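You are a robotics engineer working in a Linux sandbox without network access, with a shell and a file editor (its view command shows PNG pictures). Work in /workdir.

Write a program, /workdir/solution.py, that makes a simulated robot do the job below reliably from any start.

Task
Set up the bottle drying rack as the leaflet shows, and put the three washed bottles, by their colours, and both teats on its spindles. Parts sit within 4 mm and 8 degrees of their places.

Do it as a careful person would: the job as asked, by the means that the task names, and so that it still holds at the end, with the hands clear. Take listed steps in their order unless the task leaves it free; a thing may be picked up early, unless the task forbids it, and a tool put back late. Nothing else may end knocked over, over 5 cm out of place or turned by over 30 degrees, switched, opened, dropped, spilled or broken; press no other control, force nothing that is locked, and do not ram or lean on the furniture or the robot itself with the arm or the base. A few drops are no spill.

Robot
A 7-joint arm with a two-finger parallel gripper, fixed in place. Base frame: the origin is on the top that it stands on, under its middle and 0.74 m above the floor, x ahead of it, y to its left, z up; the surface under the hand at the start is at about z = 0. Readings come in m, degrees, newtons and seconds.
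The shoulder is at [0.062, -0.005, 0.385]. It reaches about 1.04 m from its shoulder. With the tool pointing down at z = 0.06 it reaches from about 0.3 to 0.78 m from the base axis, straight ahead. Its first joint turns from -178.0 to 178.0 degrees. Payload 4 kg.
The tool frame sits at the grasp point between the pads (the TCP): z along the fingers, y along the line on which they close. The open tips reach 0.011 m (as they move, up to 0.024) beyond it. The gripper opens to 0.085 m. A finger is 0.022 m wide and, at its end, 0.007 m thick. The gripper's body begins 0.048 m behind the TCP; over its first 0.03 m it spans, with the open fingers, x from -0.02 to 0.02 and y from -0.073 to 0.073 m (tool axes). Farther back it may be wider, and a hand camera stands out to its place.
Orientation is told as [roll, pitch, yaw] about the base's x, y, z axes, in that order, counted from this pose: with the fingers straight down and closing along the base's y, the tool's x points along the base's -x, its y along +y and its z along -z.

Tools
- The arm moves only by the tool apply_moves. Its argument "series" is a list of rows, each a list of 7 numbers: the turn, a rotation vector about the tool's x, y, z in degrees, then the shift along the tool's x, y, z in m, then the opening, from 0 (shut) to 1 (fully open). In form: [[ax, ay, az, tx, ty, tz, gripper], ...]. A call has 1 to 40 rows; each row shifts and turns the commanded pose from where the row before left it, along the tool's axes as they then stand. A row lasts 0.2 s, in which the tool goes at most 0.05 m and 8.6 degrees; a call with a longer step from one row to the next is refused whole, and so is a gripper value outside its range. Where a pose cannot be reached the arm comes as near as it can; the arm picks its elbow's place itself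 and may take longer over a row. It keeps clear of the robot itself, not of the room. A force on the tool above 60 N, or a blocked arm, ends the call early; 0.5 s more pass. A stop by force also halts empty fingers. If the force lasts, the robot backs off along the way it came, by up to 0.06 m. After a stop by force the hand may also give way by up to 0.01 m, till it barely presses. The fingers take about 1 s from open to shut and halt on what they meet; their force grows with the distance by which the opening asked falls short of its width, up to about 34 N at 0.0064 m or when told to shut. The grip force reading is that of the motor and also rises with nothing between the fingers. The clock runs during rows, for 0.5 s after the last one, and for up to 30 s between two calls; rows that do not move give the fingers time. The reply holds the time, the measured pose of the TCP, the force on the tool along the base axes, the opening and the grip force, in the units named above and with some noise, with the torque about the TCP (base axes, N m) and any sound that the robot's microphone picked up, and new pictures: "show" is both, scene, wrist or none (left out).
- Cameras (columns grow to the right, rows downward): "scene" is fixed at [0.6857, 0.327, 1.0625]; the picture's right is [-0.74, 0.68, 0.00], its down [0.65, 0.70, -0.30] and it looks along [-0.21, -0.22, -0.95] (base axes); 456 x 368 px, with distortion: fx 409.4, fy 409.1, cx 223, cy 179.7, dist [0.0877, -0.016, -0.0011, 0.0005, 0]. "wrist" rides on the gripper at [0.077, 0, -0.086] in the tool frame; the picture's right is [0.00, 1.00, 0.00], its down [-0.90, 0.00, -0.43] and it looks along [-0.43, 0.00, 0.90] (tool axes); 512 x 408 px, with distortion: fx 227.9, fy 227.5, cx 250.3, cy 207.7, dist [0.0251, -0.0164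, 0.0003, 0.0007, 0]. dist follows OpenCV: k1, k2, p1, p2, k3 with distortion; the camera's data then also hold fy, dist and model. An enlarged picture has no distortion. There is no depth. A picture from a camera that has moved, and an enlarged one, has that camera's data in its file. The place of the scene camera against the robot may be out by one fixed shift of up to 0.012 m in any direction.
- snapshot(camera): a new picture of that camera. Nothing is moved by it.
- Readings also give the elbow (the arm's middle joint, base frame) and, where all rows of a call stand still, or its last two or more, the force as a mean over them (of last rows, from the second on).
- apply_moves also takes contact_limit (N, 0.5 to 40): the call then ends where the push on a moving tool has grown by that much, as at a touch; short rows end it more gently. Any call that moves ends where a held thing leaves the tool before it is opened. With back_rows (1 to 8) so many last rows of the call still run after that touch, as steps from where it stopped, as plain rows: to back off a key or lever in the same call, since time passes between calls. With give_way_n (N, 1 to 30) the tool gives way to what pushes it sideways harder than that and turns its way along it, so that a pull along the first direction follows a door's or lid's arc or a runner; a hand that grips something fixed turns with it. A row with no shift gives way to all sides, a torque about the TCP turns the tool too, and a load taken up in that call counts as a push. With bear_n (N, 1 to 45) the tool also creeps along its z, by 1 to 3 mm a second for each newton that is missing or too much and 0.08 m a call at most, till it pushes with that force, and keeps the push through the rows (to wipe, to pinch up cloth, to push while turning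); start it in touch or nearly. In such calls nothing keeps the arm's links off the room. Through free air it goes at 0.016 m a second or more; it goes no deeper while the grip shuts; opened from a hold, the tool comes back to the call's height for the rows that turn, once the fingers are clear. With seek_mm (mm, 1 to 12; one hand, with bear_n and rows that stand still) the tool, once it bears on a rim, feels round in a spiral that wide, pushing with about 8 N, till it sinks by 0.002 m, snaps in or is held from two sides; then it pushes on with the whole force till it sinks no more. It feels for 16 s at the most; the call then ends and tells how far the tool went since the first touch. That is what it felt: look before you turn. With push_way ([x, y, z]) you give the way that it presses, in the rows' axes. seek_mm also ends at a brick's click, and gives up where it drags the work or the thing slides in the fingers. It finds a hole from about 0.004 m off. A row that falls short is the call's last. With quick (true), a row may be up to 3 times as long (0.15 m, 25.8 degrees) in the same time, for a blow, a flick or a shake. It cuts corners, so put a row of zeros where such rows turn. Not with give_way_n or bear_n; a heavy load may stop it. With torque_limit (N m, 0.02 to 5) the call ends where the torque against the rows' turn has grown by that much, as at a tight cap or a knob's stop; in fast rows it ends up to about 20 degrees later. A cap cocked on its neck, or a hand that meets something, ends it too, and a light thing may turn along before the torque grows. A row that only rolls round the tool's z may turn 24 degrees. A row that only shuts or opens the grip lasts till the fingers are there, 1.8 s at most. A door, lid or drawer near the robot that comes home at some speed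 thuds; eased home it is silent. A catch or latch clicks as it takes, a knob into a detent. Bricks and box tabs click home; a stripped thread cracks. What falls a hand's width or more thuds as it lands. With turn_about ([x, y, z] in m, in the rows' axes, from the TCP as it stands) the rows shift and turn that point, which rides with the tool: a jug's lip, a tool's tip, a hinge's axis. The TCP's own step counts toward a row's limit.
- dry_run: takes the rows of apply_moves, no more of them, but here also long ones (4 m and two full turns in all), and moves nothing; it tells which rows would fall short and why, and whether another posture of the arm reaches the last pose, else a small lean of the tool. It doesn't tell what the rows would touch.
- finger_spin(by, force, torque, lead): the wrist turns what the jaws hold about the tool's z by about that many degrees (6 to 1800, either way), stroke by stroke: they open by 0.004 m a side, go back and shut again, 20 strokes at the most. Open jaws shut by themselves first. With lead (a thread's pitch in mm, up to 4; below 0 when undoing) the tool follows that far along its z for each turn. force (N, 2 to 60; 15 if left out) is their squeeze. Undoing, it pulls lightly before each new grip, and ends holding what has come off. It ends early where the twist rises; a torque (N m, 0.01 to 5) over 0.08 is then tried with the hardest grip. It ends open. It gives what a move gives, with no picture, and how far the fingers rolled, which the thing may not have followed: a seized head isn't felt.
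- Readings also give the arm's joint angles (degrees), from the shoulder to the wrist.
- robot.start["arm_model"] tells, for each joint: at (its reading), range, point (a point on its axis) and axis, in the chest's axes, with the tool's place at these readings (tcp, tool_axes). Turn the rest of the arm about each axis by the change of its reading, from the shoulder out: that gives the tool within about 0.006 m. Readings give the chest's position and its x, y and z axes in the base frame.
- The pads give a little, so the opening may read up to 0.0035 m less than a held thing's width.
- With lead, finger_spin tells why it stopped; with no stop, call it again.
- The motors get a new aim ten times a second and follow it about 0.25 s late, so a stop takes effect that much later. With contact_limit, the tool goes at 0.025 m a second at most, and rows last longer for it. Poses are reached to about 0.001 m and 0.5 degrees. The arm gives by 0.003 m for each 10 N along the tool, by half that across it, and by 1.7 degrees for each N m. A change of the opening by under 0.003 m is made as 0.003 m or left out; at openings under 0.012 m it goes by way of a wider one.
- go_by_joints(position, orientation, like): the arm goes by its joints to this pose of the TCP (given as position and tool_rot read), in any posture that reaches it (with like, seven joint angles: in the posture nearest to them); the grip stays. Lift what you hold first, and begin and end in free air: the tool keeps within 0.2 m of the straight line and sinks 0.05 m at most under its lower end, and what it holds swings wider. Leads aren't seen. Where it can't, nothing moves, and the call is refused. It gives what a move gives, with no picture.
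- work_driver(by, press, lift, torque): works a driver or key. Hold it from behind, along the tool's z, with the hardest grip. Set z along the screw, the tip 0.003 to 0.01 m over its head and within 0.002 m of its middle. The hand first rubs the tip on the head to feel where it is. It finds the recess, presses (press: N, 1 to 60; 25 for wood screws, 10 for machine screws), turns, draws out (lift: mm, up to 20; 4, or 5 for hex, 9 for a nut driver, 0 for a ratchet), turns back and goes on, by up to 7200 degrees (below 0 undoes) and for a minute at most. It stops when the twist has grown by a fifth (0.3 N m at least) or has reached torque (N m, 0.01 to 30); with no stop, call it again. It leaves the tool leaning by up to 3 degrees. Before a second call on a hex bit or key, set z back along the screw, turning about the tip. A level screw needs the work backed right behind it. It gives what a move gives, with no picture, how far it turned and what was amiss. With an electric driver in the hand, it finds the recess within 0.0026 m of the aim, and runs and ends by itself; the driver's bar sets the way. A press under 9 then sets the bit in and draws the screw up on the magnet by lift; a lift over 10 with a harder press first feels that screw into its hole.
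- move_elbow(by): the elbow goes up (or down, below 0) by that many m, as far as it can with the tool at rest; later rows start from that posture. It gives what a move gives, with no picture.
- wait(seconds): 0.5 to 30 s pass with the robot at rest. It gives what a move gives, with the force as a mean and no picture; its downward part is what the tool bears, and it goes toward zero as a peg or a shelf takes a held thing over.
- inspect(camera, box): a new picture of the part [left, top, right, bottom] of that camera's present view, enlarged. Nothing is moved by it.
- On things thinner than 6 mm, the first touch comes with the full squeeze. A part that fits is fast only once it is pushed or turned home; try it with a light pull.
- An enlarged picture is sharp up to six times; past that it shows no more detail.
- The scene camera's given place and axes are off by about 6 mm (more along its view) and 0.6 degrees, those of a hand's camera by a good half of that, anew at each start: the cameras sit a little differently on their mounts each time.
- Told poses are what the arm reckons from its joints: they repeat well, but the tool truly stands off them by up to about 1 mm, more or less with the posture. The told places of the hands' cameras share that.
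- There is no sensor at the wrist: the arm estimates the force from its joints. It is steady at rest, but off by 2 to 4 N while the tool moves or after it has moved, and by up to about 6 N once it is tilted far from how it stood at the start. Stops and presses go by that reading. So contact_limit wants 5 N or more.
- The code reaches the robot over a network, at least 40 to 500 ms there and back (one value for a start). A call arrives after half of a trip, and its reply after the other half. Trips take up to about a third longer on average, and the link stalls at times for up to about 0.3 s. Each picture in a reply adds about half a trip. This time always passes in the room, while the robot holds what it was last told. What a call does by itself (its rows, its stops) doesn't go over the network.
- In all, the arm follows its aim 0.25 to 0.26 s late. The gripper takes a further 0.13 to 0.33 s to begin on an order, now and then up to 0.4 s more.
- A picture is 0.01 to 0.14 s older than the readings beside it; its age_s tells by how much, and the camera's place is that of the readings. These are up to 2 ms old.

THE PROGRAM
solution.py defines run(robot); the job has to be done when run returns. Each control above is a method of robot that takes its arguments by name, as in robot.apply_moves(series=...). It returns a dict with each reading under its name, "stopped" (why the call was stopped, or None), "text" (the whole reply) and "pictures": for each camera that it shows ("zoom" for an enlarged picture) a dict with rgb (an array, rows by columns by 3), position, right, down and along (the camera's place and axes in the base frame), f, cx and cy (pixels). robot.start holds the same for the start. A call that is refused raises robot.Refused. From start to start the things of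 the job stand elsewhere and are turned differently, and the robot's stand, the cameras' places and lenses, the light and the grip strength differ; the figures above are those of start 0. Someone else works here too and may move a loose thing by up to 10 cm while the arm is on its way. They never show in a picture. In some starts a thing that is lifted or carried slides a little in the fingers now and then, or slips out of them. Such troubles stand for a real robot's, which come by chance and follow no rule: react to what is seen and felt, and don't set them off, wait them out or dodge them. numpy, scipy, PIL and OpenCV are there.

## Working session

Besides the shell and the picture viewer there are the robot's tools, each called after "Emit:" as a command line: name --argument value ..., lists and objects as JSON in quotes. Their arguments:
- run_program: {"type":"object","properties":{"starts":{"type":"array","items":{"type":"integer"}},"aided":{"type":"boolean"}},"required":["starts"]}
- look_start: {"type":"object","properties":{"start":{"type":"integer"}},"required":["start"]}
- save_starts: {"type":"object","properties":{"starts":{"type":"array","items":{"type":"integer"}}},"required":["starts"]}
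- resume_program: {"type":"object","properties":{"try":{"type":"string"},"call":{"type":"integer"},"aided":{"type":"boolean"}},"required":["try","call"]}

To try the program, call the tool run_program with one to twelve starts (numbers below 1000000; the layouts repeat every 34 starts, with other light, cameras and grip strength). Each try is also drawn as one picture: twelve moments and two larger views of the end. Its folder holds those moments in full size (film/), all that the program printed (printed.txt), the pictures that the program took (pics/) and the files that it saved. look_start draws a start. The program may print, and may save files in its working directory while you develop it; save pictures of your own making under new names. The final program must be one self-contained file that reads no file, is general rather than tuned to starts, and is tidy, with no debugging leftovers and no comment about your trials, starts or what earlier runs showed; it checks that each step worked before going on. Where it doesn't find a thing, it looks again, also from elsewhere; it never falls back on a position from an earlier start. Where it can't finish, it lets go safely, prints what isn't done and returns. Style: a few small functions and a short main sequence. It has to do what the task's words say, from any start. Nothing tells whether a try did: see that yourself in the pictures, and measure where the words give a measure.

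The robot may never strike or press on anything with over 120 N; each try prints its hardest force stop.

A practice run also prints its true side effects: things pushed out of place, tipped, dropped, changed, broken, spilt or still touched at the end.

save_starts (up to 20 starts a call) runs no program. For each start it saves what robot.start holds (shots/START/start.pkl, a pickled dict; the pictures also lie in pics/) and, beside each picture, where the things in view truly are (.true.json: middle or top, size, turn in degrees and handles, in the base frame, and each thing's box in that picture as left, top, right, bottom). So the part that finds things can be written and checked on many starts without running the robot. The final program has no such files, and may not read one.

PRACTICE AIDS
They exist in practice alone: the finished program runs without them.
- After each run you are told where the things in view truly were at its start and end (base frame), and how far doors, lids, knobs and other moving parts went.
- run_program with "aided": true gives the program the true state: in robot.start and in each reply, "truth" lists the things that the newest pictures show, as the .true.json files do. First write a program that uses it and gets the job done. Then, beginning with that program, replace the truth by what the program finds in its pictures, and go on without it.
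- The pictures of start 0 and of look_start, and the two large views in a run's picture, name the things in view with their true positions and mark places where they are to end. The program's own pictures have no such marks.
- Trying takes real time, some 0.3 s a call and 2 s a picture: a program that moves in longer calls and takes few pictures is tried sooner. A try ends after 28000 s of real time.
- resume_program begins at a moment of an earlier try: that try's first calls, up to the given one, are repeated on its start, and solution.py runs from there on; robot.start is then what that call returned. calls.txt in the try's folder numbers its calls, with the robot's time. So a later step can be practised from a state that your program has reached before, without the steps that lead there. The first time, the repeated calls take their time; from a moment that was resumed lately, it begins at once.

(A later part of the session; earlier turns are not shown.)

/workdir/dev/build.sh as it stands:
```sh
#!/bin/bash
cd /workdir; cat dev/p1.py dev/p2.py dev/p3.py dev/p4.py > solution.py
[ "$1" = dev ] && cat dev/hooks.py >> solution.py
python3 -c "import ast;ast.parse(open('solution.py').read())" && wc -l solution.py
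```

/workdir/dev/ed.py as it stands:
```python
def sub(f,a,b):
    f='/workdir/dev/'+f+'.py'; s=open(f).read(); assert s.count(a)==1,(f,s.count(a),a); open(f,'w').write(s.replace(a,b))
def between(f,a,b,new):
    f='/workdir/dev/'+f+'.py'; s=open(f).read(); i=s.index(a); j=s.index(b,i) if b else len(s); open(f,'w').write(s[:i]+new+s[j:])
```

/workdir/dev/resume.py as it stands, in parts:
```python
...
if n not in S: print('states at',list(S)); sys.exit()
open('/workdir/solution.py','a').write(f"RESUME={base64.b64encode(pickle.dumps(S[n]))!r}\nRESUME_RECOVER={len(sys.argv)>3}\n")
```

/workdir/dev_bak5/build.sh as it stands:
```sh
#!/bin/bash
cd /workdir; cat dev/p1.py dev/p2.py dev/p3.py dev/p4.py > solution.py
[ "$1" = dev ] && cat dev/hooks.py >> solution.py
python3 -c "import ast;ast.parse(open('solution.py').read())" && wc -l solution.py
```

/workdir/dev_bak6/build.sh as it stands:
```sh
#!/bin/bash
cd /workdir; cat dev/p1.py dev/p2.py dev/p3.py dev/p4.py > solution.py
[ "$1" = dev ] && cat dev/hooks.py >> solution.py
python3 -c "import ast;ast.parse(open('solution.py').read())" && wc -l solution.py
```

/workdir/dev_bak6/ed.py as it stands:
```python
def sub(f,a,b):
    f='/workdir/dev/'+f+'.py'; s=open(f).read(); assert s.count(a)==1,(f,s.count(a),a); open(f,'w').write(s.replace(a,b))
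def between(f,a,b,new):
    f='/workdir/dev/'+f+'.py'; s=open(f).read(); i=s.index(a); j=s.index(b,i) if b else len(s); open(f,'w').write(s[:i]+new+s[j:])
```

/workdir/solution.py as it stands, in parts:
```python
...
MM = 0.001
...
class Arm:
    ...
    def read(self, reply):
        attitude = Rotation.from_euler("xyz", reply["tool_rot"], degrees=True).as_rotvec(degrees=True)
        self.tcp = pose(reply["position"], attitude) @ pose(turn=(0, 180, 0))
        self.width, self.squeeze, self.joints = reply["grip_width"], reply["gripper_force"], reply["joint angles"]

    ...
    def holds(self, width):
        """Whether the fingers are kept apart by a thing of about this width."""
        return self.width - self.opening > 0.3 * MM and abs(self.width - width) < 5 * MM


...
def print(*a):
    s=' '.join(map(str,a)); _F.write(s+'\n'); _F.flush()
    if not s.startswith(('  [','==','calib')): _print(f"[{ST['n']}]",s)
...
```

Emit:
run_program --starts '[132,104,109,115,119,133,106]' --aided true

```text
start 132: the program ran to its end; ended at 515 s after 333 calls; force stops 0; side effects: none; picture: runs/040_start132/film.png
truly, at the start (base frame, m): white drip base middle [0.483, 0.015, 0.013], turned 45.0 degrees; green rack grate middle [0.282, -0.227, 0.022], turned 135.0 degrees; tall white spindle middle [0.686, 0.069, 0.051], turned 45.0 degrees; tall white spindle middle [0.632, 0.123, 0.051], turned 45.0 degrees; tall white spindle middle [0.578, 0.177, 0.051], turned 45.0 degrees; short purple spindle middle [0.425, -0.206, 0.028], turned 45.0 degrees; short purple spindle middle [0.387, -0.168, 0.028], turned 45.0 degrees; washed pink bottle middle [0.698, 0.189, 0.058], turned 45.0 degrees; washed blue bottle middle [0.742, 0.333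, 0.054], turned -19.0 degrees; washed yellow bottle middle [0.846, 0.18, 0.054], turned 154.0 degrees; washed silicone teat middle [0.347, -0.128, 0.025], turned 45.0 degrees; washed silicone teat middle [0.305, -0.086, 0.025], turned 45.0 degrees; bottle rack leaflet middle [0.338, 0.223, 0.133], turned 34.0 degrees
truly, at the end (base frame, m): white drip base middle [0.482, 0.015, 0.013], turned 45.0 degrees; green rack grate middle [0.475, 0.021, 0.031], turned 45.0 degrees; tall white spindle middle [0.403, -0.012, 0.068], turned 27.0 degrees; tall white spindle middle [0.508, 0.093, 0.068], turned 107.0 degrees; tall white spindle middle [0.455, 0.04, 0.068], turned 1.0 degrees; short purple spindle middle [0.454, -0.046, 0.045], turned -1.0 degrees; short purple spindle middle [0.542, 0.042, 0.045], turned 76.0 degrees; washed pink bottle middle [0.402, -0.014, 0.083], turned 31.0 degrees; washed blue bottle middle [0.455, 0.039, 0.083], turned -32.0 degrees; washed yellow bottle middle [0.507, 0.092, 0.083], turned 155.0 degrees; washed silicone teat middle [0.453, -0.045, 0.081], turned 32.0 degrees; washed silicone teat middle [0.541, 0.042, 0.081], turned 33.0 degrees; bottle rack leaflet middle [0.338, 0.223, 0.133], turned 34.0 degrees; washed bottle tray middle [0.666, 0.157, 0.007], turned 45.0 degrees; grate tray middle [0.313, -0.196, 0.007], turned 45.0 degrees
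[241] Setback: the teat has been moved
[333] The rack is set up, with the bottles and teats on it.
[333] elbow minx 163 minz 526 side -136..181
[333] end t 514.5 press None done 11 jams teat12@278

start 104: the program ran to its end; ended at 633 s after 300 calls; force stops 0; side effects: none; picture: runs/040_start104/film.png
truly, at the start (base frame, m): white drip base middle [0.497, -0.014, 0.013], turned 143.0 degrees; green rack grate middle [0.722, -0.213, 0.022], turned -135.0 degrees; tall white spindle middle [0.426, 0.191, 0.051], turned 135.0 degrees; tall white spindle middle [0.332, 0.19, 0.051], turned -143.0 degrees; tall white spindle middle [0.318, 0.084, 0.051], turned 135.0 degrees; short purple spindle middle [0.701, -0.07, 0.028], turned 135.0 degrees; short purple spindle middle [0.663, -0.108, 0.028], turned 135.0 degrees; washed pink bottle middle [0.22, 0.271, 0.054], turned 153.0 degrees; washed blue bottle middle [0.233, 0.163, 0.058], turned -91.0 degrees; washed yellow bottle middle [0.283, 0.361, 0.054], turned -132.0 degrees; washed silicone teat middle [0.623, -0.148, 0.025], turned 135.0 degrees; washed silicone teat middle [0.581, -0.19, 0.025], turned 135.0 degrees; bottle rack leaflet middle [0.313, -0.238, 0.133], turned 127.0 degrees; grate tray middle [0.691, -0.181, 0.007], turned 135.0 degrees
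truly, at the end (base frame, m): white drip base middle [0.498, -0.015, 0.013], turned 142.0 degrees; green rack grate middle [0.492, -0.023, 0.031], turned 142.0 degrees; tall white spindle middle [0.417, 0.001, 0.068], turned 143.0 degrees; tall white spindle middle [0.476, -0.045, 0.068], turned -165.0 degrees; tall white spindle middle [0.535, -0.09, 0.068], turned 112.0 degrees; short purple spindle middle [0.464, 0.04, 0.045], turned -133.0 degrees; short purple spindle middle [0.562, -0.035, 0.045], turned -113.0 degrees; washed pink bottle middle [0.535, -0.092, 0.083], turned 32.0 degrees; washed blue bottle middle [0.478, -0.044, 0.083], turned -4.0 degrees; washed yellow bottle middle [0.419, 0.002, 0.083], turned -85.0 degrees; washed silicone teat middle [0.562, -0.035, 0.081], turned -157.0 degrees; washed silicone teat middle [0.463, 0.04, 0.081], turned -174.0 degrees; bottle rack leaflet middle [0.313, -0.238, 0.133], turned 127.0 degrees; washed bottle tray middle [0.338, 0.171, 0.007], turned 135.0 degrees; grate tray middle [0.691, -0.182, 0.007], turned 135.0 degrees
[300] The rack is set up, with the bottles and teats on it.
[300] elbow minx 166 minz 514 side -136..155
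[300] end t 630.5 press None done 11 jams short10@121 teat6@230 teat6@264

start 109: the program ran to its end; ended at 606 s after 301 calls; force stops 0; side effects: none; picture: runs/040_start109/film.png
truly, at the start (base frame, m): white drip base middle [0.39, -0.213, 0.013], turned -5.0 degrees; green rack grate middle [0.089, -0.26, 0.022], turned 90.0 degrees; tall white spindle middle [0.584, -0.336, 0.051], turned 0.0 degrees; tall white spindle middle [0.621, -0.256, 0.051], turned 93.0 degrees; tall white spindle middle [0.584, -0.184, 0.051], turned 0.0 degrees; short purple spindle middle [0.205, -0.346, 0.028], turned 0.0 degrees; short purple spindle middle [0.205, -0.292, 0.028], turned 0.0 degrees; washed pink bottle middle [0.808, -0.292, 0.054], turned -13.0 degrees; washed blue bottle middle [0.677, -0.184, 0.058], turned 0.0 degrees; washed yellow bottle middle [0.677, -0.336, 0.058], turned 0.0 degrees; washed silicone teat middle [0.205, -0.236, 0.025], turned 0.0 degrees; washed silicone teat middle [0.205, -0.176, 0.025], turned 0.0 degrees; bottle rack leaflet middle [0.457, 0.042, 0.133], turned 13.0 degrees; washed bottle tray middle [0.632, -0.26, 0.007], turned 0.0 degrees
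truly, at the end (base frame, m): white drip base middle [0.39, -0.214, 0.013], turned -5.0 degrees; green rack grate middle [0.39, -0.205, 0.031], turned -5.0 degrees; tall white spindle middle [0.318, -0.171, 0.068], turned 40.0 degrees; tall white spindle middle [0.466, -0.185, 0.068], turned -151.0 degrees; tall white spindle middle [0.392, -0.178, 0.068], turned 71.0 degrees; short purple spindle middle [0.448, -0.244, 0.045], turned 9.0 degrees; washed pink bottle middle [0.317, -0.172, 0.083], turned 41.0 degrees; washed blue bottle middle [0.392, -0.18, 0.083], turned -19.0 degrees; washed yellow bottle middle [0.465, -0.187, 0.083], turned 11.0 degrees; washed silicone teat middle [0.325, -0.233, 0.081], turned -40.0 degrees; washed silicone teat middle [0.448, -0.243, 0.081], turned -6.0 degrees; bottle rack leaflet middle [0.457, 0.042, 0.133], turned 13.0 degrees; washed bottle tray middle [0.632, -0.26, 0.007], turned 0.0 degrees; grate tray middle [0.132, -0.26, 0.007], turned 0.0 degrees
[301] The rack is set up, with the bottles and teats on it.
[301] elbow minx 91 minz 530 side -139..144
[301] end t 604.0 press None done 11 jams blue7@201 teat6@246

start 115: the program ran to its end; ended at 454 s after 300 calls; force stops 0; side effects: none; picture: runs/040_start115/film.png
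truly, at the start (base frame, m): white drip base middle [0.495, -0.082, 0.013], turned 135.0 degrees; green rack grate middle [0.722, -0.284, 0.022], turned -135.0 degrees; tall white spindle middle [0.426, 0.12, 0.051], turned 135.0 degrees; tall white spindle middle [0.372, 0.066, 0.051], turned 135.0 degrees; tall white spindle middle [0.318, 0.013, 0.051], turned 135.0 degrees; short purple spindle middle [0.701, -0.141, 0.028], turned 135.0 degrees; short purple spindle middle [0.663, -0.179, 0.028], turned 135.0 degrees; washed pink bottle middle [0.306, 0.132, 0.058], turned 135.0 degrees; washed blue bottle middle [0.245, 0.069, 0.058], turned -138.0 degrees; washed yellow bottle middle [0.262, 0.231, 0.054], turned 24.0 degrees; washed silicone teat middle [0.623, -0.218, 0.025], turned 135.0 degrees; washed silicone teat middle [0.581, -0.261, 0.025], turned 135.0 degrees; bottle rack leaflet middle [0.408, -0.346, 0.133], turned 128.0 degrees; grate tray middle [0.691, -0.252, 0.007], turned 135.0 degrees
truly, at the end (base frame, m): white drip base middle [0.495, -0.082, 0.013], turned 135.0 degrees; green rack grate middle [0.486, -0.089, 0.031], turned 135.0 degrees; tall white spindle middle [0.467, -0.108, 0.068], turned 149.0 degrees; tall white spindle middle [0.414, -0.056, 0.068], turned 165.0 degrees; tall white spindle middle [0.519, -0.161, 0.068], turned 151.0 degrees; short purple spindle middle [0.553, -0.11, 0.045], turned 106.0 degrees; short purple spindle middle [0.465, -0.022, 0.045], turned 165.0 degrees; washed pink bottle middle [0.517, -0.16, 0.083], turned 85.0 degrees; washed blue bottle middle [0.467, -0.108, 0.083], turned -63.0 degrees; washed yellow bottle middle [0.414, -0.058, 0.083], turned 84.0 degrees; washed silicone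 teat middle [0.552, -0.11, 0.081], turned -166.0 degrees; washed silicone teat middle [0.464, -0.022, 0.081], turned -150.0 degrees; bottle rack leaflet middle [0.408, -0.346, 0.133], turned 128.0 degrees; washed bottle tray middle [0.338, 0.1, 0.007], turned 135.0 degrees; grate tray middle [0.691, -0.252, 0.007], turned 135.0 degrees
[300] The rack is set up, with the bottles and teats on it.
[300] elbow minx 127 minz 491 side -175..162
[300] end t 453.2 press None done 11 jams

start 119: the program ran to its end; ended at 536 s after 291 calls; force stops 0; side effects: none; picture: runs/040_start119/film.png
truly, at the start (base frame, m): white drip base middle [0.421, 0.078, 0.013], turned -46.0 degrees; green rack grate middle [0.282, -0.156, 0.022], turned 135.0 degrees; tall white spindle middle [0.686, 0.14, 0.051], turned 45.0 degrees; tall white spindle middle [0.632, 0.194, 0.051], turned 45.0 degrees; tall white spindle middle [0.578, 0.248, 0.051], turned 45.0 degrees; short purple spindle middle [0.425, -0.135, 0.028], turned 45.0 degrees; short purple spindle middle [0.387, -0.097, 0.028], turned 45.0 degrees; washed pink bottle middle [0.698, 0.26, 0.058], turned 45.0 degrees; washed blue bottle middle [0.635, 0.303, 0.058], turned 138.0 degrees; washed yellow bottle middle [0.833, 0.296, 0.054], turned -20.0 degrees; washed silicone teat middle [0.347, -0.057, 0.025], turned 45.0 degrees; washed silicone teat middle [0.305, -0.015, 0.025], turned 45.0 degrees; bottle rack leaflet middle [0.328, 0.331, 0.133], turned 41.0 degrees; washed bottle tray middle [0.666, 0.228, 0.007], turned 45.0 degrees
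truly, at the end (base frame, m): white drip base middle [0.421, 0.078, 0.013], turned -46.0 degrees; green rack grate middle [0.429, 0.084, 0.031], turned -46.0 degrees; tall white spindle middle [0.5, 0.05, 0.068], turned 45.0 degrees; tall white spindle middle [0.397, 0.156, 0.068], turned 180.0 degrees; tall white spindle middle [0.449, 0.103, 0.068], turned 163.0 degrees; short purple spindle middle [0.448, 0.016, 0.045], turned -46.0 degrees; short purple spindle middle [0.363, 0.106, 0.045], turned -31.0 degrees; washed pink bottle middle [0.398, 0.156, 0.083], turned 104.0 degrees; washed blue bottle middle [0.45, 0.101, 0.083], turned 92.0 degrees; washed yellow bottle middle [0.502, 0.049, 0.083], turned -67.0 degrees; washed silicone teat middle [0.362, 0.105, 0.081], turned -46.0 degrees; washed silicone teat middle [0.448, 0.015, 0.081], turned -61.0 degrees; bottle rack leaflet middle [0.328, 0.331, 0.133], turned 41.0 degrees; grate tray middle [0.313, -0.126, 0.007], turned 45.0 degrees; washed bottle tray middle [0.666, 0.228, 0.007], turned 45.0 degrees
[291] The rack is set up, with the bottles and teats on it.
[291] elbow minx 136 minz 493 side -110..114
[291] end t 529.2 press None done 11 jams

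start 133: the program ran to its end; ended at 548 s after 308 calls; force stops 0; side effects: none; picture: runs/040_start133/film.png
truly, at the start (base frame, m): white drip base middle [0.493, -0.088, 0.013], turned 140.0 degrees; green rack grate middle [0.722, -0.284, 0.022], turned -135.0 degrees; tall white spindle middle [0.39, 0.172, 0.051], turned 144.0 degrees; tall white spindle middle [0.346, 0.11, 0.051], turned 144.0 degrees; tall white spindle middle [0.301, 0.048, 0.051], turned 144.0 degrees; short purple spindle middle [0.701, -0.141, 0.028], turned 135.0 degrees; short purple spindle middle [0.663, -0.179, 0.028], turned 135.0 degrees; washed pink bottle middle [0.271, 0.164, 0.058], turned 144.0 degrees; washed blue bottle middle [0.226, 0.103, 0.058], turned 144.0 degrees; washed yellow bottle middle [0.248, 0.263, 0.054], turned -159.0 degrees; washed silicone teat middle [0.623, -0.218, 0.025], turned 135.0 degrees; washed silicone teat middle [0.581, -0.261, 0.025], turned 135.0 degrees; washed bottle tray middle [0.307, 0.138, 0.007], turned 144.0 degrees
truly, at the end (base frame, m): white drip base middle [0.492, -0.089, 0.013], turned 140.0 degrees; green rack grate middle [0.486, -0.098, 0.031], turned 140.0 degrees; tall white spindle middle [0.468, -0.119, 0.068], turned 147.0 degrees; tall white spindle middle [0.412, -0.071, 0.068], turned 164.0 degrees; tall white spindle middle [0.525, -0.166, 0.068], turned 134.0 degrees; short purple spindle middle [0.555, -0.113, 0.045], turned 140.0 degrees; short purple spindle middle [0.46, -0.033, 0.045], turned -145.0 degrees; washed pink bottle middle [0.523, -0.166, 0.083], turned 104.0 degrees; washed blue bottle middle [0.468, -0.119, 0.083], turned -137.0 degrees; washed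 yellow bottle middle [0.411, -0.072, 0.083], turned -109.0 degrees; washed silicone teat middle [0.555, -0.112, 0.081], turned -130.0 degrees; washed silicone teat middle [0.459, -0.033, 0.081], turned -175.0 degrees; bottle rack leaflet middle [0.251, -0.237, 0.133], turned 124.0 degrees; grate tray middle [0.691, -0.253, 0.007], turned 135.0 degrees; washed bottle tray middle [0.307, 0.138, 0.007], turned 144.0 degrees
[308] The rack is set up, with the bottles and teats on it.
[308] elbow minx 136 minz 488 side -157..172
[308] end t 547.0 press None done 11 jams teat7@237 teat8@273

start 106: the program ran to its end; ended at 740 s after 404 calls; force stops 0; side effects: none; picture: runs/040_start106/film.png
truly, at the start (base frame, m): white drip base middle [0.407, -0.258, 0.013], turned 0.0 degrees; green rack grate middle [0.089, -0.26, 0.022], turned 90.0 degrees; tall white spindle middle [0.584, -0.336, 0.051], turned 0.0 degrees; tall white spindle middle [0.584, -0.26, 0.051], turned 0.0 degrees; tall white spindle middle [0.584, -0.184, 0.051], turned 0.0 degrees; short purple spindle middle [0.205, -0.346, 0.028], turned 0.0 degrees; short purple spindle middle [0.205, -0.292, 0.028], turned 0.0 degrees; washed pink bottle middle [0.775, -0.375, 0.054], turned 115.0 degrees; washed blue bottle middle [0.677, -0.184, 0.058], turned 0.0 degrees; washed yellow bottle middle [0.677, -0.336, 0.058], turned 0.0 degrees; washed silicone teat middle [0.205, -0.236, 0.025], turned 0.0 degrees; washed silicone teat middle [0.205, -0.176, 0.025], turned 0.0 degrees; washed bottle tray middle [0.632, -0.26, 0.007], turned 0.0 degrees; bottle rack leaflet middle [0.465, 0.014, 0.133], turned 7.0 degrees; grate tray middle [0.133, -0.26, 0.007], turned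 0.0 degrees
truly, at the end (base frame, m): white drip base middle [0.407, -0.257, 0.013], turned 0.0 degrees; green rack grate middle [0.408, -0.247, 0.031], turned 0.0 degrees; tall white spindle middle [0.334, -0.219, 0.068], turned 30.0 degrees; tall white spindle middle [0.408, -0.219, 0.068], turned 61.0 degrees; tall white spindle middle [0.482, -0.219, 0.068], turned 59.0 degrees; short purple spindle middle [0.47, -0.28, 0.045], turned 62.0 degrees; short purple spindle middle [0.346, -0.28, 0.045], turned -62.0 degrees; washed pink bottle middle [0.335, -0.219, 0.083], turned 157.0 degrees; washed blue bottle middle [0.409, -0.218, 0.083], turned -14.0 degrees; washed yellow bottle middle [0.483, -0.218, 0.083], turned -1.0 degrees; washed silicone teat middle [0.47, -0.279, 0.081], turned -20.0 degrees; washed silicone teat middle [0.346, -0.279, 0.081], turned 0.0 degrees; bottle rack leaflet middle [0.465, 0.014, 0.133], turned 7.0 degrees; washed bottle tray middle [0.633, -0.26, 0.007], turned 0.0 degrees; grate tray middle [0.133, -0.26, 0.007], turned 0.0 degrees
[230] t=430.1 STOP stopped in row 3: the held thing left the tool; the commanded pose is now the measured one [ 205.2 -235.6  117.7]
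[230] Setback: stopped in row 3: the held thing left the tool; the commanded pose is now the measured one
[327] Setback: the teat does not go home
[404] The rack is set up, with the bottles and teats on it.
[404] elbow minx 106 minz 524 side -172..224
[404] end t 738.1 press None done 11 jams teat8@272 teat9@298 teat9@300 teat9@308 teat8@310 teat8@315 teat7@317 teat7@325 teat7@327 teat6@366
```

```bash
cd /workdir; awk '/== teat/{f=1} f' runs/040_start106/dev.txt | cut -c1-175
```

```text
== teat t=406.2 call 218
  [221] measure_loose teat          sup 1.00 moved [-0.3 -0.4  2.4] err [-0.1  0.4 -0.1] lean 0.0/0
  [222] grip 26.9 0.1
  [224] measure_loose teat          sup 1.00 moved [-0.1 -0.1  0.7] err [-0.2  0.2  0.6] lean 0.0/0
  [226] lower left -0.2 F [1.0, 0.0, -0.2] stop False stance [-58.5 276.8  57.9   5.5  -0.   -0.2] j [-60.  45.  -2. 139. -18.  -5.  24.]
  [227] grip 9.3 18.6
  [228] grip 16.0 0.0
  [229] grip 9.3 13.3
t=430.1 STOP stopped in row 3: the held thing left the tool; the commanded pose is now the measured one [ 205.2 -235.6  117.7]
Setback: stopped in row 3: the held thing left the tool; the commanded pose is now the measured one
  [231] grip 8.3 0.1
  [233] lower left -0.8 F [1.3, 1.6, -0.4] stop False stance [-26.2 588.2  40.8   3.7  -0.2  -0.2] j [-23.  62.   6.  75.  -8.  43.   9.]
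  [234] grip 26.2 0.0
  [236] grip 40.3 0.1
  [238] grip 85.1 0.1
  [240] measure_rack  drip base     sup 0.96 moved [-0.8 -0.6  0.2] err [ 1.2  0.4 -0.4] lean 0.2/0 yaw 0.2
  [241] measure_rack  drip base     sup 0.95 moved [-0.  -0.1  0.2] err [ 1.2  0.3 -0.3] lean 0.2/0 yaw 0.2
  [242] measure_seated grate         sup 0.93 moved [1.1 1.4 0.1] err [1.1 0.7 0.1] lean 0.4/0 yaw 0.3
  [243] measure_rack  grate         sup 0.92 moved [1.1 1.4 0. ] err [1.2 0.7 0. ] lean 0.2/0 yaw 0.2
  [244] measure_seated short spindle sup 0.94 moved [-0.1 -0.7 -0.2] err [ 0.3 -0.3 -0.4] lean 0.1/0
  [245] measure_rack  grate         sup 0.93 moved [-0.1 -0.  -0.1] err [ 1.1  0.7 -0.1] lean 0.2/0 yaw 0.3
  [246] measure_seated short spindle sup 0.98 moved [-0.1 -0.4  0.1] err [0.2 0.7 0.3] lean 0.3/0
  [247] measure_rack  grate         sup 0.92 moved [-0.  -0.  -0.1] err [ 1.1  0.7 -0.1] lean 0.2/0 yaw 0.3
  [248] measure_seated pink bottle   sup 0.62 moved [-1.1  0.  -2.1] err [-1.8 -0.3 -2.4] lean 0.9/0
  [249] measure_rack  grate         sup 0.91 moved [ 0.  0. -0.] err [ 1.1  0.7 -0. ] lean 0.2/0 yaw 0.3
  [250] measure_seated blue bottle   sup 0.84 moved [ 0.8  1.3 -0.8] err [ 0.6 -0.2 -0.8] lean 0.3/0
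  [251] measure_rack  grate         sup 0.91 moved [-0.  0. -0.] err [ 1.1  0.7 -0. ] lean 0.3/0 yaw 0.3
  [252] measure_seated yellow bottle sup 1.00 moved [ 0.6  1.  -1.9] err [ 0.5  0.3 -1.5] lean 0.3/0
== teat t=452.8 call 252
  [255] measure_loose teat          sup 0.00 moved [-12. -12.   0.] err [370.4 -34.6  -0.9] lean 0.1/0
  [259] measure_loose teat          sup 0.98 moved [-0.2  0.1  2. ] err [-0.6  0.1 -0.5] lean 0.0/0
  [260] grip 26.2 0.2
  [262] measure_loose teat          sup 0.93 moved [0.5 0.  1. ] err [-0.1  0.2  0.5] lean 0.0/0
  [264] lower left -0.6 F [0.5, 2.2, 0.5] stop False stance [-50.7 231.1  59.1  -7.1   0.2   9.8] j [-51.  46.   2. 138. -21.   7.  16.]
  [265] grip 9.3 13.3
  [267] measure_rack  drip base     sup 0.93 moved [-2.4 -0.7  0.8] err [-0.2  1.1  0.3] lean 0.3/0 yaw 0.2
  [269] measure_rack  grate         sup 0.94 moved [ 1.2  0.6 -0.2] err [-0.1  0.7 -0.2] lean 0.3/0 yaw 0.2
  [270] measure_held  teat          sup 0.93 moved [-1.  -1.  -0.3] err [-0.5 -0.1  0.7] lean 0.4/0
  [271] settle 1 miss(tool) [ 0.3 -0.2 -0.4]
  [272] lower left 11.0 F [2.2, 1.1, -1.2] stop True stance [-44.1 403.9 122.2 -13.1   0.6   9.6] j [-38.  43.  13. 105. -16.  43.   3.]
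  [274] lower left 3.2 F [-0.1, 1.7, 0.6] stop True stance [-44.1 403.7 114.4 -13.3   0.5   9.6] j [-38.  44.  12. 105. -16.  42.   3.]
  [275] grip 25.9 0.1
  [277] measure_rack  grate         sup 0.96 moved [ 0.  -0.1 -0.2] err [-0.   0.6 -0.2] lean 0.3/0 yaw 0.2
  [278] measure_seated teat          sup 0.94 moved [0.7 0.2 1.3] err [-0.5 -0.4  0.9] lean 0.4/0
== teat t=511.2 call 278
  [281] measure_loose teat          sup 1.00 moved [-0.4 -0.2  2.4] err [-0.2  0.4 -0.1] lean 0.0/0
  [282] grip 25.9 0.0
  [284] measure_loose teat          sup 1.00 moved [-0.1  0.   0.6] err [-0.3  0.4  0.5] lean 0.0/0
  [286] lower left 0.2 F [0.2, 1.9, -0.5] stop False stance [-58.6 277.   58.2  -5.8  -0.    0.2] j [-61.  45.  -2. 138. -23.  -4.  18.]
  [287] grip 9.3 14.7
  [288] grip 16.0 0.1
  [289] grip 9.3 12.8
  [291] measure_rack  drip base     sup 0.91 moved [-0.9 -1.3  0.3] err [ 0.3  0.3 -0.2] lean 0.3/0 yaw 0.2
  [293] measure_rack  grate         sup 0.96 moved [ 1.   0.9 -0.5] err [ 0.1  0.2 -0.5] lean 0.3/0 yaw 0.1
  [294] measure_held  teat          sup 0.66 moved [-2.1 -0.  -0. ] err [-0.7  0.4  1.5] lean 0.3/0
  [297] settle 3 miss(tool) [-0.3  0.1 -0.5]
  [298] lower left 12.4 F [0.0, 1.0, -0.5] stop True stance [-34.  497.4 123.6 -60.7   0.5  -0.4] j [-20.  47.  23.  97. -25.  41. -39.]
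  [300] lower left 11.6 F [-0.9, 0.1, -0.1] stop True stance [-33.9 498.6 122.8 -60.8   0.7  -0.5] j [-20.  47.  23.  97. -26.  40. -39.]
  [302] measure_rack  grate         sup 0.96 moved [ 0.1 -0.3 -0.4] err [ 0.1 -0.1 -0.4] lean 0.3/0 yaw 0.1
  [303] measure_held  teat          sup 0.65 moved [-2.   1.1 -0.1] err [-2.3  1.5  0.4] lean 0.3/5
  [slide teat [ 0.3 -0.4  0.5] tilt 5 fit err [-2.3  1.5  0.4] lean 0.3/5 0.65
  [307] settle 4 miss(tool) [-0.6 -0.3  0.7]
  [308] lower left 11.6 F [0.1, 1.9, 2.6] stop True stance [-33.9 501.7 122.9 -60.8  -0.    0.3] j [-20.  48.  23.  95. -25.  43. -40.]
  [310] lower left 11.2 F [-0.6, 1.3, 0.3] stop True stance [-33.9 504.3 122.5 -60.8   0.8   0. ] j [-20.  47.  22.  96. -26.  41. -39.]
  [312] measure_rack  grate         sup 0.96 moved [ 0.1 -0.1 -0.2] err [ 0.2 -0.1 -0.2] lean 0.3/0 yaw 0.1
  [313] measure_held  teat          sup 0.69 moved [ 0.3 -0.6 -0.1] err [-1.6  1.   0.5] lean 0.7/3
  [314] settle 1 miss(tool) [-0.3 -0.   1. ]
  [315] lower left 11.1 F [1.0, 1.6, 1.8] stop True stance [-33.8 499.  122.6 -60.9   0.8   0. ] j [-20.  47.  22.  97. -26.  41. -39.]
  [317] lower left 10.4 F [0.1, 1.1, 0.2] stop True stance [-33.7 500.4 121.9 -61.1   0.7   0. ] j [-20.  47.  22.  96. -26.  41. -39.]
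  [319] measure_rack  grate         sup 0.95 moved [-0.3 -0.6  0. ] err [-0.1  0.3  0. ] lean 0.4/0 yaw 0.0
  [320] measure_held  teat          sup 0.69 moved [ 0.5  0.  -0.1] err [-1.   1.6 -0.4] lean 0.7/2
  [324] settle 4 miss(tool) [-0.9  0.1  0.1]
  [325] lower left 10.1 F [0.8, 0.9, 1.3] stop True stance [-34.2 500.8 121.8 -60.2   0.4  -0.1] j [-20.  47.  22.  96. -25.  41. -39.]
  [327] lower left 9.8 F [0.3, 0.3, 0.7] stop True stance [-34.2 504.  121.5 -60.5   0.5  -0.4] j [-20.  48.  23.  96. -25.  41. -39.]
Setback: the teat does not go home
  [328] grip 9.0 20.4
  [330] lower left 16.2 F [-0.5, 1.6, -0.2] stop True stance [-16.2 644.3  58.5  -4.6   0.6   0.1] j [-14.  67.   7.  58.  -9.  55.   0.]
  [331] grip 26.2 0.1
  [333] grip 40.3 0.1
  [335] grip 85.1 0.0
  [337] measure_rack  drip base     sup 0.97 moved [-0.4  0.1  0.2] err [ 0.7  0.4 -0.2] lean 0.3/0 yaw 0.3
  [338] measure_rack  drip base     sup 0.97 moved [ 0.1 -0.1  0.3] err [ 0.8  0.3 -0.2] lean 0.3/0 yaw 0.3
  [339] measure_seated grate         sup 0.94 moved [0.9 0.9 0.4] err [0.4 1.2 0.4] lean 0.6/0 yaw 0.3
  [340] measure_rack  grate         sup 0.92 moved [0.8 0.9 0.2] err [0.4 1.2 0.2] lean 0.3/0 yaw 0.3
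  [341] measure_seated short spindle sup 0.96 moved [-0.4 -0.7 -0.2] err [0.2 0.9 0.2] lean 0.1/0
  [342] measure_rack  grate         sup 0.93 moved [-0.1 -0.   0.1] err [0.3 1.2 0.1] lean 0.3/0 yaw 0.3
  [343] measure_seated pink bottle   sup 0.63 moved [-1.2  0.8 -2.1] err [-2.7  0.3 -2.6] lean 0.8/0
  [344] measure_rack  grate         sup 0.92 moved [0.  0.  0.3] err [0.3 1.2 0.3] lean 0.4/0 yaw 0.3
  [345] measure_seated blue bottle   sup 0.85 moved [ 0.9  0.9 -1. ] err [-0.2 -0.  -1. ] lean 0.3/0
  [346] measure_rack  grate         sup 0.92 moved [ 0.  -0.   0.2] err [0.4 1.2 0.2] lean 0.4/0 yaw 0.3
  [347] measure_seated yellow bottle sup 1.00 moved [ 0.7  0.7 -2. ] err [-0.2  0.4 -1.5] lean 0.3/0
  [348] measure_rack  grate         sup 0.92 moved [-0.  -0.   0.2] err [0.4 1.2 0.2] lean 0.4/0 yaw 0.3
  [349] measure_seated teat          sup 0.99 moved [1.1 0.2 1. ] err [1.4 0.1 0.6] lean 0.2/0
== teat t=640.4 call 349
  [352] measure_loose teat          sup 1.00 moved [ 0.1 -0.2  2.4] err [ 0.7 -0.1 -0.1] lean 0.0/0
  [353] grip 25.9 0.1
  [355] measure_loose teat          sup 1.00 moved [-1.   0.5 -0.2] err [-0.3  0.4 -0.3] lean 0.0/0
  [357] lower left 0.3 F [0.0, 1.9, -0.4] stop False stance [-16.1 643.5  57.5   1.1  -0.2  -0.1] j [-14.  67.   5.  59.  -6.  54.   4.]
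  [358] grip 9.3 13.4
  [360] measure_rack  drip base     sup 0.98 moved [-1.3 -0.9  0.5] err [ 0.2  0.2 -0. ] lean 0.4/0 yaw 0.2
  [362] measure_rack  grate         sup 0.95 moved [ 0.9  0.1 -0.3] err [-0.1  0.3 -0.3] lean 0.4/0 yaw 0.1
  [363] measure_held  teat          sup 0.93 moved [-1.4 -0.8  0. ] err [-0.5  1.4 -0.5] lean 0.6/1
  [365] settle 2 miss(tool) [-0.   0.2  0.1]
  [366] lower left 9.1 F [0.4, 0.9, -0.9] stop True stance [-34.1 497.5 120.4 -55.7  -0.3  -0.7] j [-21.  47.  20.  96. -22.  40. -37.]
  [368] lower left 2.4 F [0.4, 2.4, 2.4] stop False stance [-34.2 497.6 113.7 -55.8   0.2  -0.7] j [-21.  48.  20.  97. -23.  39. -37.]
  [369] grip 25.9 0.1
  [371] measure_rack  grate         sup 0.97 moved [-0.1 -0.   0.1] err [-0.2  0.3  0.1] lean 0.4/0 yaw 0.0
  [372] grip 84.8 0.1
  [374] measure_rack  drip base     sup 0.96 moved [-0.3  0.1  0.3] err [ 0.8  0.4 -0.1] lean 0.4/0 yaw 0.3
  [375] measure_rack  grate         sup 0.93 moved [0.9 1.  0.3] err [0.4 1.4 0.3] lean 0.4/0 yaw 0.3
  [377] measure_rack  drip base     sup 0.99 moved [-1.3 -0.7  0.2] err [ 0.3  0.7 -0.2] lean 0.4/0 yaw 0.2
  [378] measure_rack  grate         sup 0.92 moved [ 0.7 -0.  -0.7] err [-0.1  0.7 -0.7] lean 0.3/0 yaw 0.1
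  [381] measure_rack  drip base     sup 0.98 moved [-0.3  0.   0.1] err [ 0.8  0.7 -0.4] lean 0.3/0 yaw 0.3
  [382] measure_rack  grate         sup 0.90 moved [ 0.6  0.9 -0.5] err [ 0.3  1.5 -0.5] lean 0.3/0 yaw 0.2
  [383] measure_seated teat          sup 0.95 moved [-0.5  0.8  1. ] err [-0.3  1.7  1.4] lean 0.2/0
  [384] grip 84.8 0.0
  [386] measure_rack  drip base     sup 0.97 moved [-0.4 -1.   0.2] err [ 1.   0.5 -0.3] lean 0.3/0 yaw 0.2
  [387] measure_rack  drip base     sup 0.96 moved [ 0.  -0.   0.1] err [ 1.   0.5 -0.4] lean 0.3/0 yaw 0.2
  [388] measure_seated grate         sup 0.94 moved [0.9 1.1 0.5] err [0.7 1.5 0.5] lean 0.6/0 yaw 0.3
  [389] measure_rack  grate         sup 0.94 moved [0.8 1.  0.2] err [0.7 1.5 0.2] lean 0.3/0 yaw 0.3
  [390] measure_seated pink bottle   sup 0.66 moved [-1.3  0.4 -2.4] err [-2.5  0.4 -2.8] lean 0.9/0
  [391] measure_rack  grate         sup 0.94 moved [-0. -0.  0.] err [0.7 1.4 0. ] lean 0.3/0 yaw 0.3
  [392] measure_seated blue bottle   sup 0.84 moved [ 0.8  0.9 -1.2] err [-0.   0.2 -1.3] lean 0.5/0
  [393] measure_rack  grate         sup 0.94 moved [-0. -0.  0.] err [0.7 1.4 0. ] lean 0.3/0 yaw 0.3
  [394] measure_seated yellow bottle sup 1.00 moved [ 0.7  0.8 -1.9] err [ 0.1  0.7 -1.5] lean 0.3/0
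  [395] measure_rack  grate         sup 0.94 moved [0.  0.  0.1] err [0.7 1.4 0.1] lean 0.4/0 yaw 0.3
  [396] measure_seated teat          sup 0.99 moved [1.  0.2 0.9] err [1.7 0.3 0.6] lean 0.2/0
  [397] measure_rack  grate         sup 0.93 moved [0.  0.  0.1] err [0.7 1.4 0.1] lean 0.4/0 yaw 0.3
  [399] measure_rack  drip base     sup 0.99 moved [-1.5 -0.9  0.5] err [ 0.4  0.6 -0. ] lean 0.4/0 yaw 0.2
  [400] measure_rack  grate         sup 0.91 moved [ 0.6  0.1 -0.6] err [-0.2  0.7 -0.6] lean 0.3/0 yaw 0.1
  [402] measure_rack  drip base     sup 0.98 moved [-0.6 -0.1  0.2] err [ 0.4  0.6 -0.3] lean 0.3/0 yaw 0.3
  [403] measure_rack  grate         sup 0.91 moved [ 0.8  0.9 -0.4] err [-0.   1.5 -0.4] lean 0.3/0 yaw 0.3
  [404] measure_seated teat          sup 0.96 moved [-0.7  0.9  1.7] err [-0.9  1.8  2. ] lean 0.6/0
The rack is set up, with the bottles and teats on it.
elbow minx 106 minz 524 side -172..224
end t 738.1 press None done 11 jams teat8@272 teat9@298 teat9@300 teat9@308 teat8@310 teat8@315 teat7@317 teat7@325 teat7@327 teat6@366
```

```bash
cd /workdir; grep -h "\] grip" runs/03[6-9]_start*/dev.txt runs/040_start*/dev.txt | awk '{w=$3; f=$4; k=(w<10.5?"a<10.5":(w<15?"b<15":(w<35?"c<35":(w<39?"d<39":(w<49?"e<49":(w<53?"f<53":"g")))))); n[k]++; if(!(k in lo)||f<lo[k])lo[k]=f; if(f>hi[k])hi[k]=f; if(f<3)z[k]++} END{for(k in n)print k,n[k],lo[k],hi[k],"under3:",z[k]}' | sort; grep -h "\] grip" runs/03[6-9]_start*/dev.txt runs/040_start*/dev.txt | awk '$4>0.6 && $4<8' | head
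```

```text
a<10.5 87 0.1 32.6 under3: 1
b<15 130 23.3 44.1 under3: 
c<35 414 0.0 0.3 under3: 414
d<39 64 23.5 44.3 under3: 
e<49 27 0.0 0.2 under3: 27
f<53 258 0.0 43.2 under3: 124
g 400 0.0 0.2 under3: 400
  [214] grip 10.1 7.5
  [223] grip 9.6 7.8
  [239] grip 10.4 7.7
  [265] grip 9.6 7.7
```

```bash
cd /workdir; python3 - <<'E'
import sys; sys.path.insert(0,'dev')
from ed import *
sub('p3','''"""Whether the fingers are kept apart by a thing of about this width."""
        return self.width - self.opening > 0.3 * MM and abs(self.width - width) < 5 * MM''','''"""Whether the fingers press on a thing of about this width."""
        return self.squeeze > 3 and abs(self.width - width) < 5 * MM''')
E
bash dev/build.sh; cp -r dev dev_bak7; awk 'length>120{print FNR": "length}' solution.py; python3 - <<'E'
import ast,re,collections
s=open('/workdir/solution.py').read(); t=ast.parse(s)
words=collections.Counter(re.findall(r'[A-Za-z_]\w*',re.sub(r'""".*?"""|#.*','',s,flags=re.S if False else 0)))
names=set()
for n in ast.walk(t):
    if isinstance(n,(ast.FunctionDef,ast.ClassDef)): names.add(n.name)
    if isinstance(n,ast.Name) and isinstance(n.ctx,ast.Store): names.add(n.id)
    if isinstance(n,ast.Attribute) and isinstance(n.ctx,ast.Store): names.add(n.attr)
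    if isinstance(n,ast.alias): names.add(n.asname or n.name)
    if isinstance(n,ast.arg): names.add(n.arg)
print([n for n in names if words[n]<2])
print(sorted([(n.end_lineno-n.lineno+1,n.name) for n in ast.walk(t) if isinstance(n,ast.FunctionDef)])[-8:])
E
grep -n -i "truth\|open(\|pickle\|start [0-9]\|trial\|debug" solution.py
```

```text
1166 solution.py
['__iter__', 'run', '__post_init__']
[(16, 'follow'), (19, 'put'), (20, 'check'), (21, 'approach'), (22, 'pick'), (23, 'likeness'), (27, 'calibrate'), (29, 'fit')]
```

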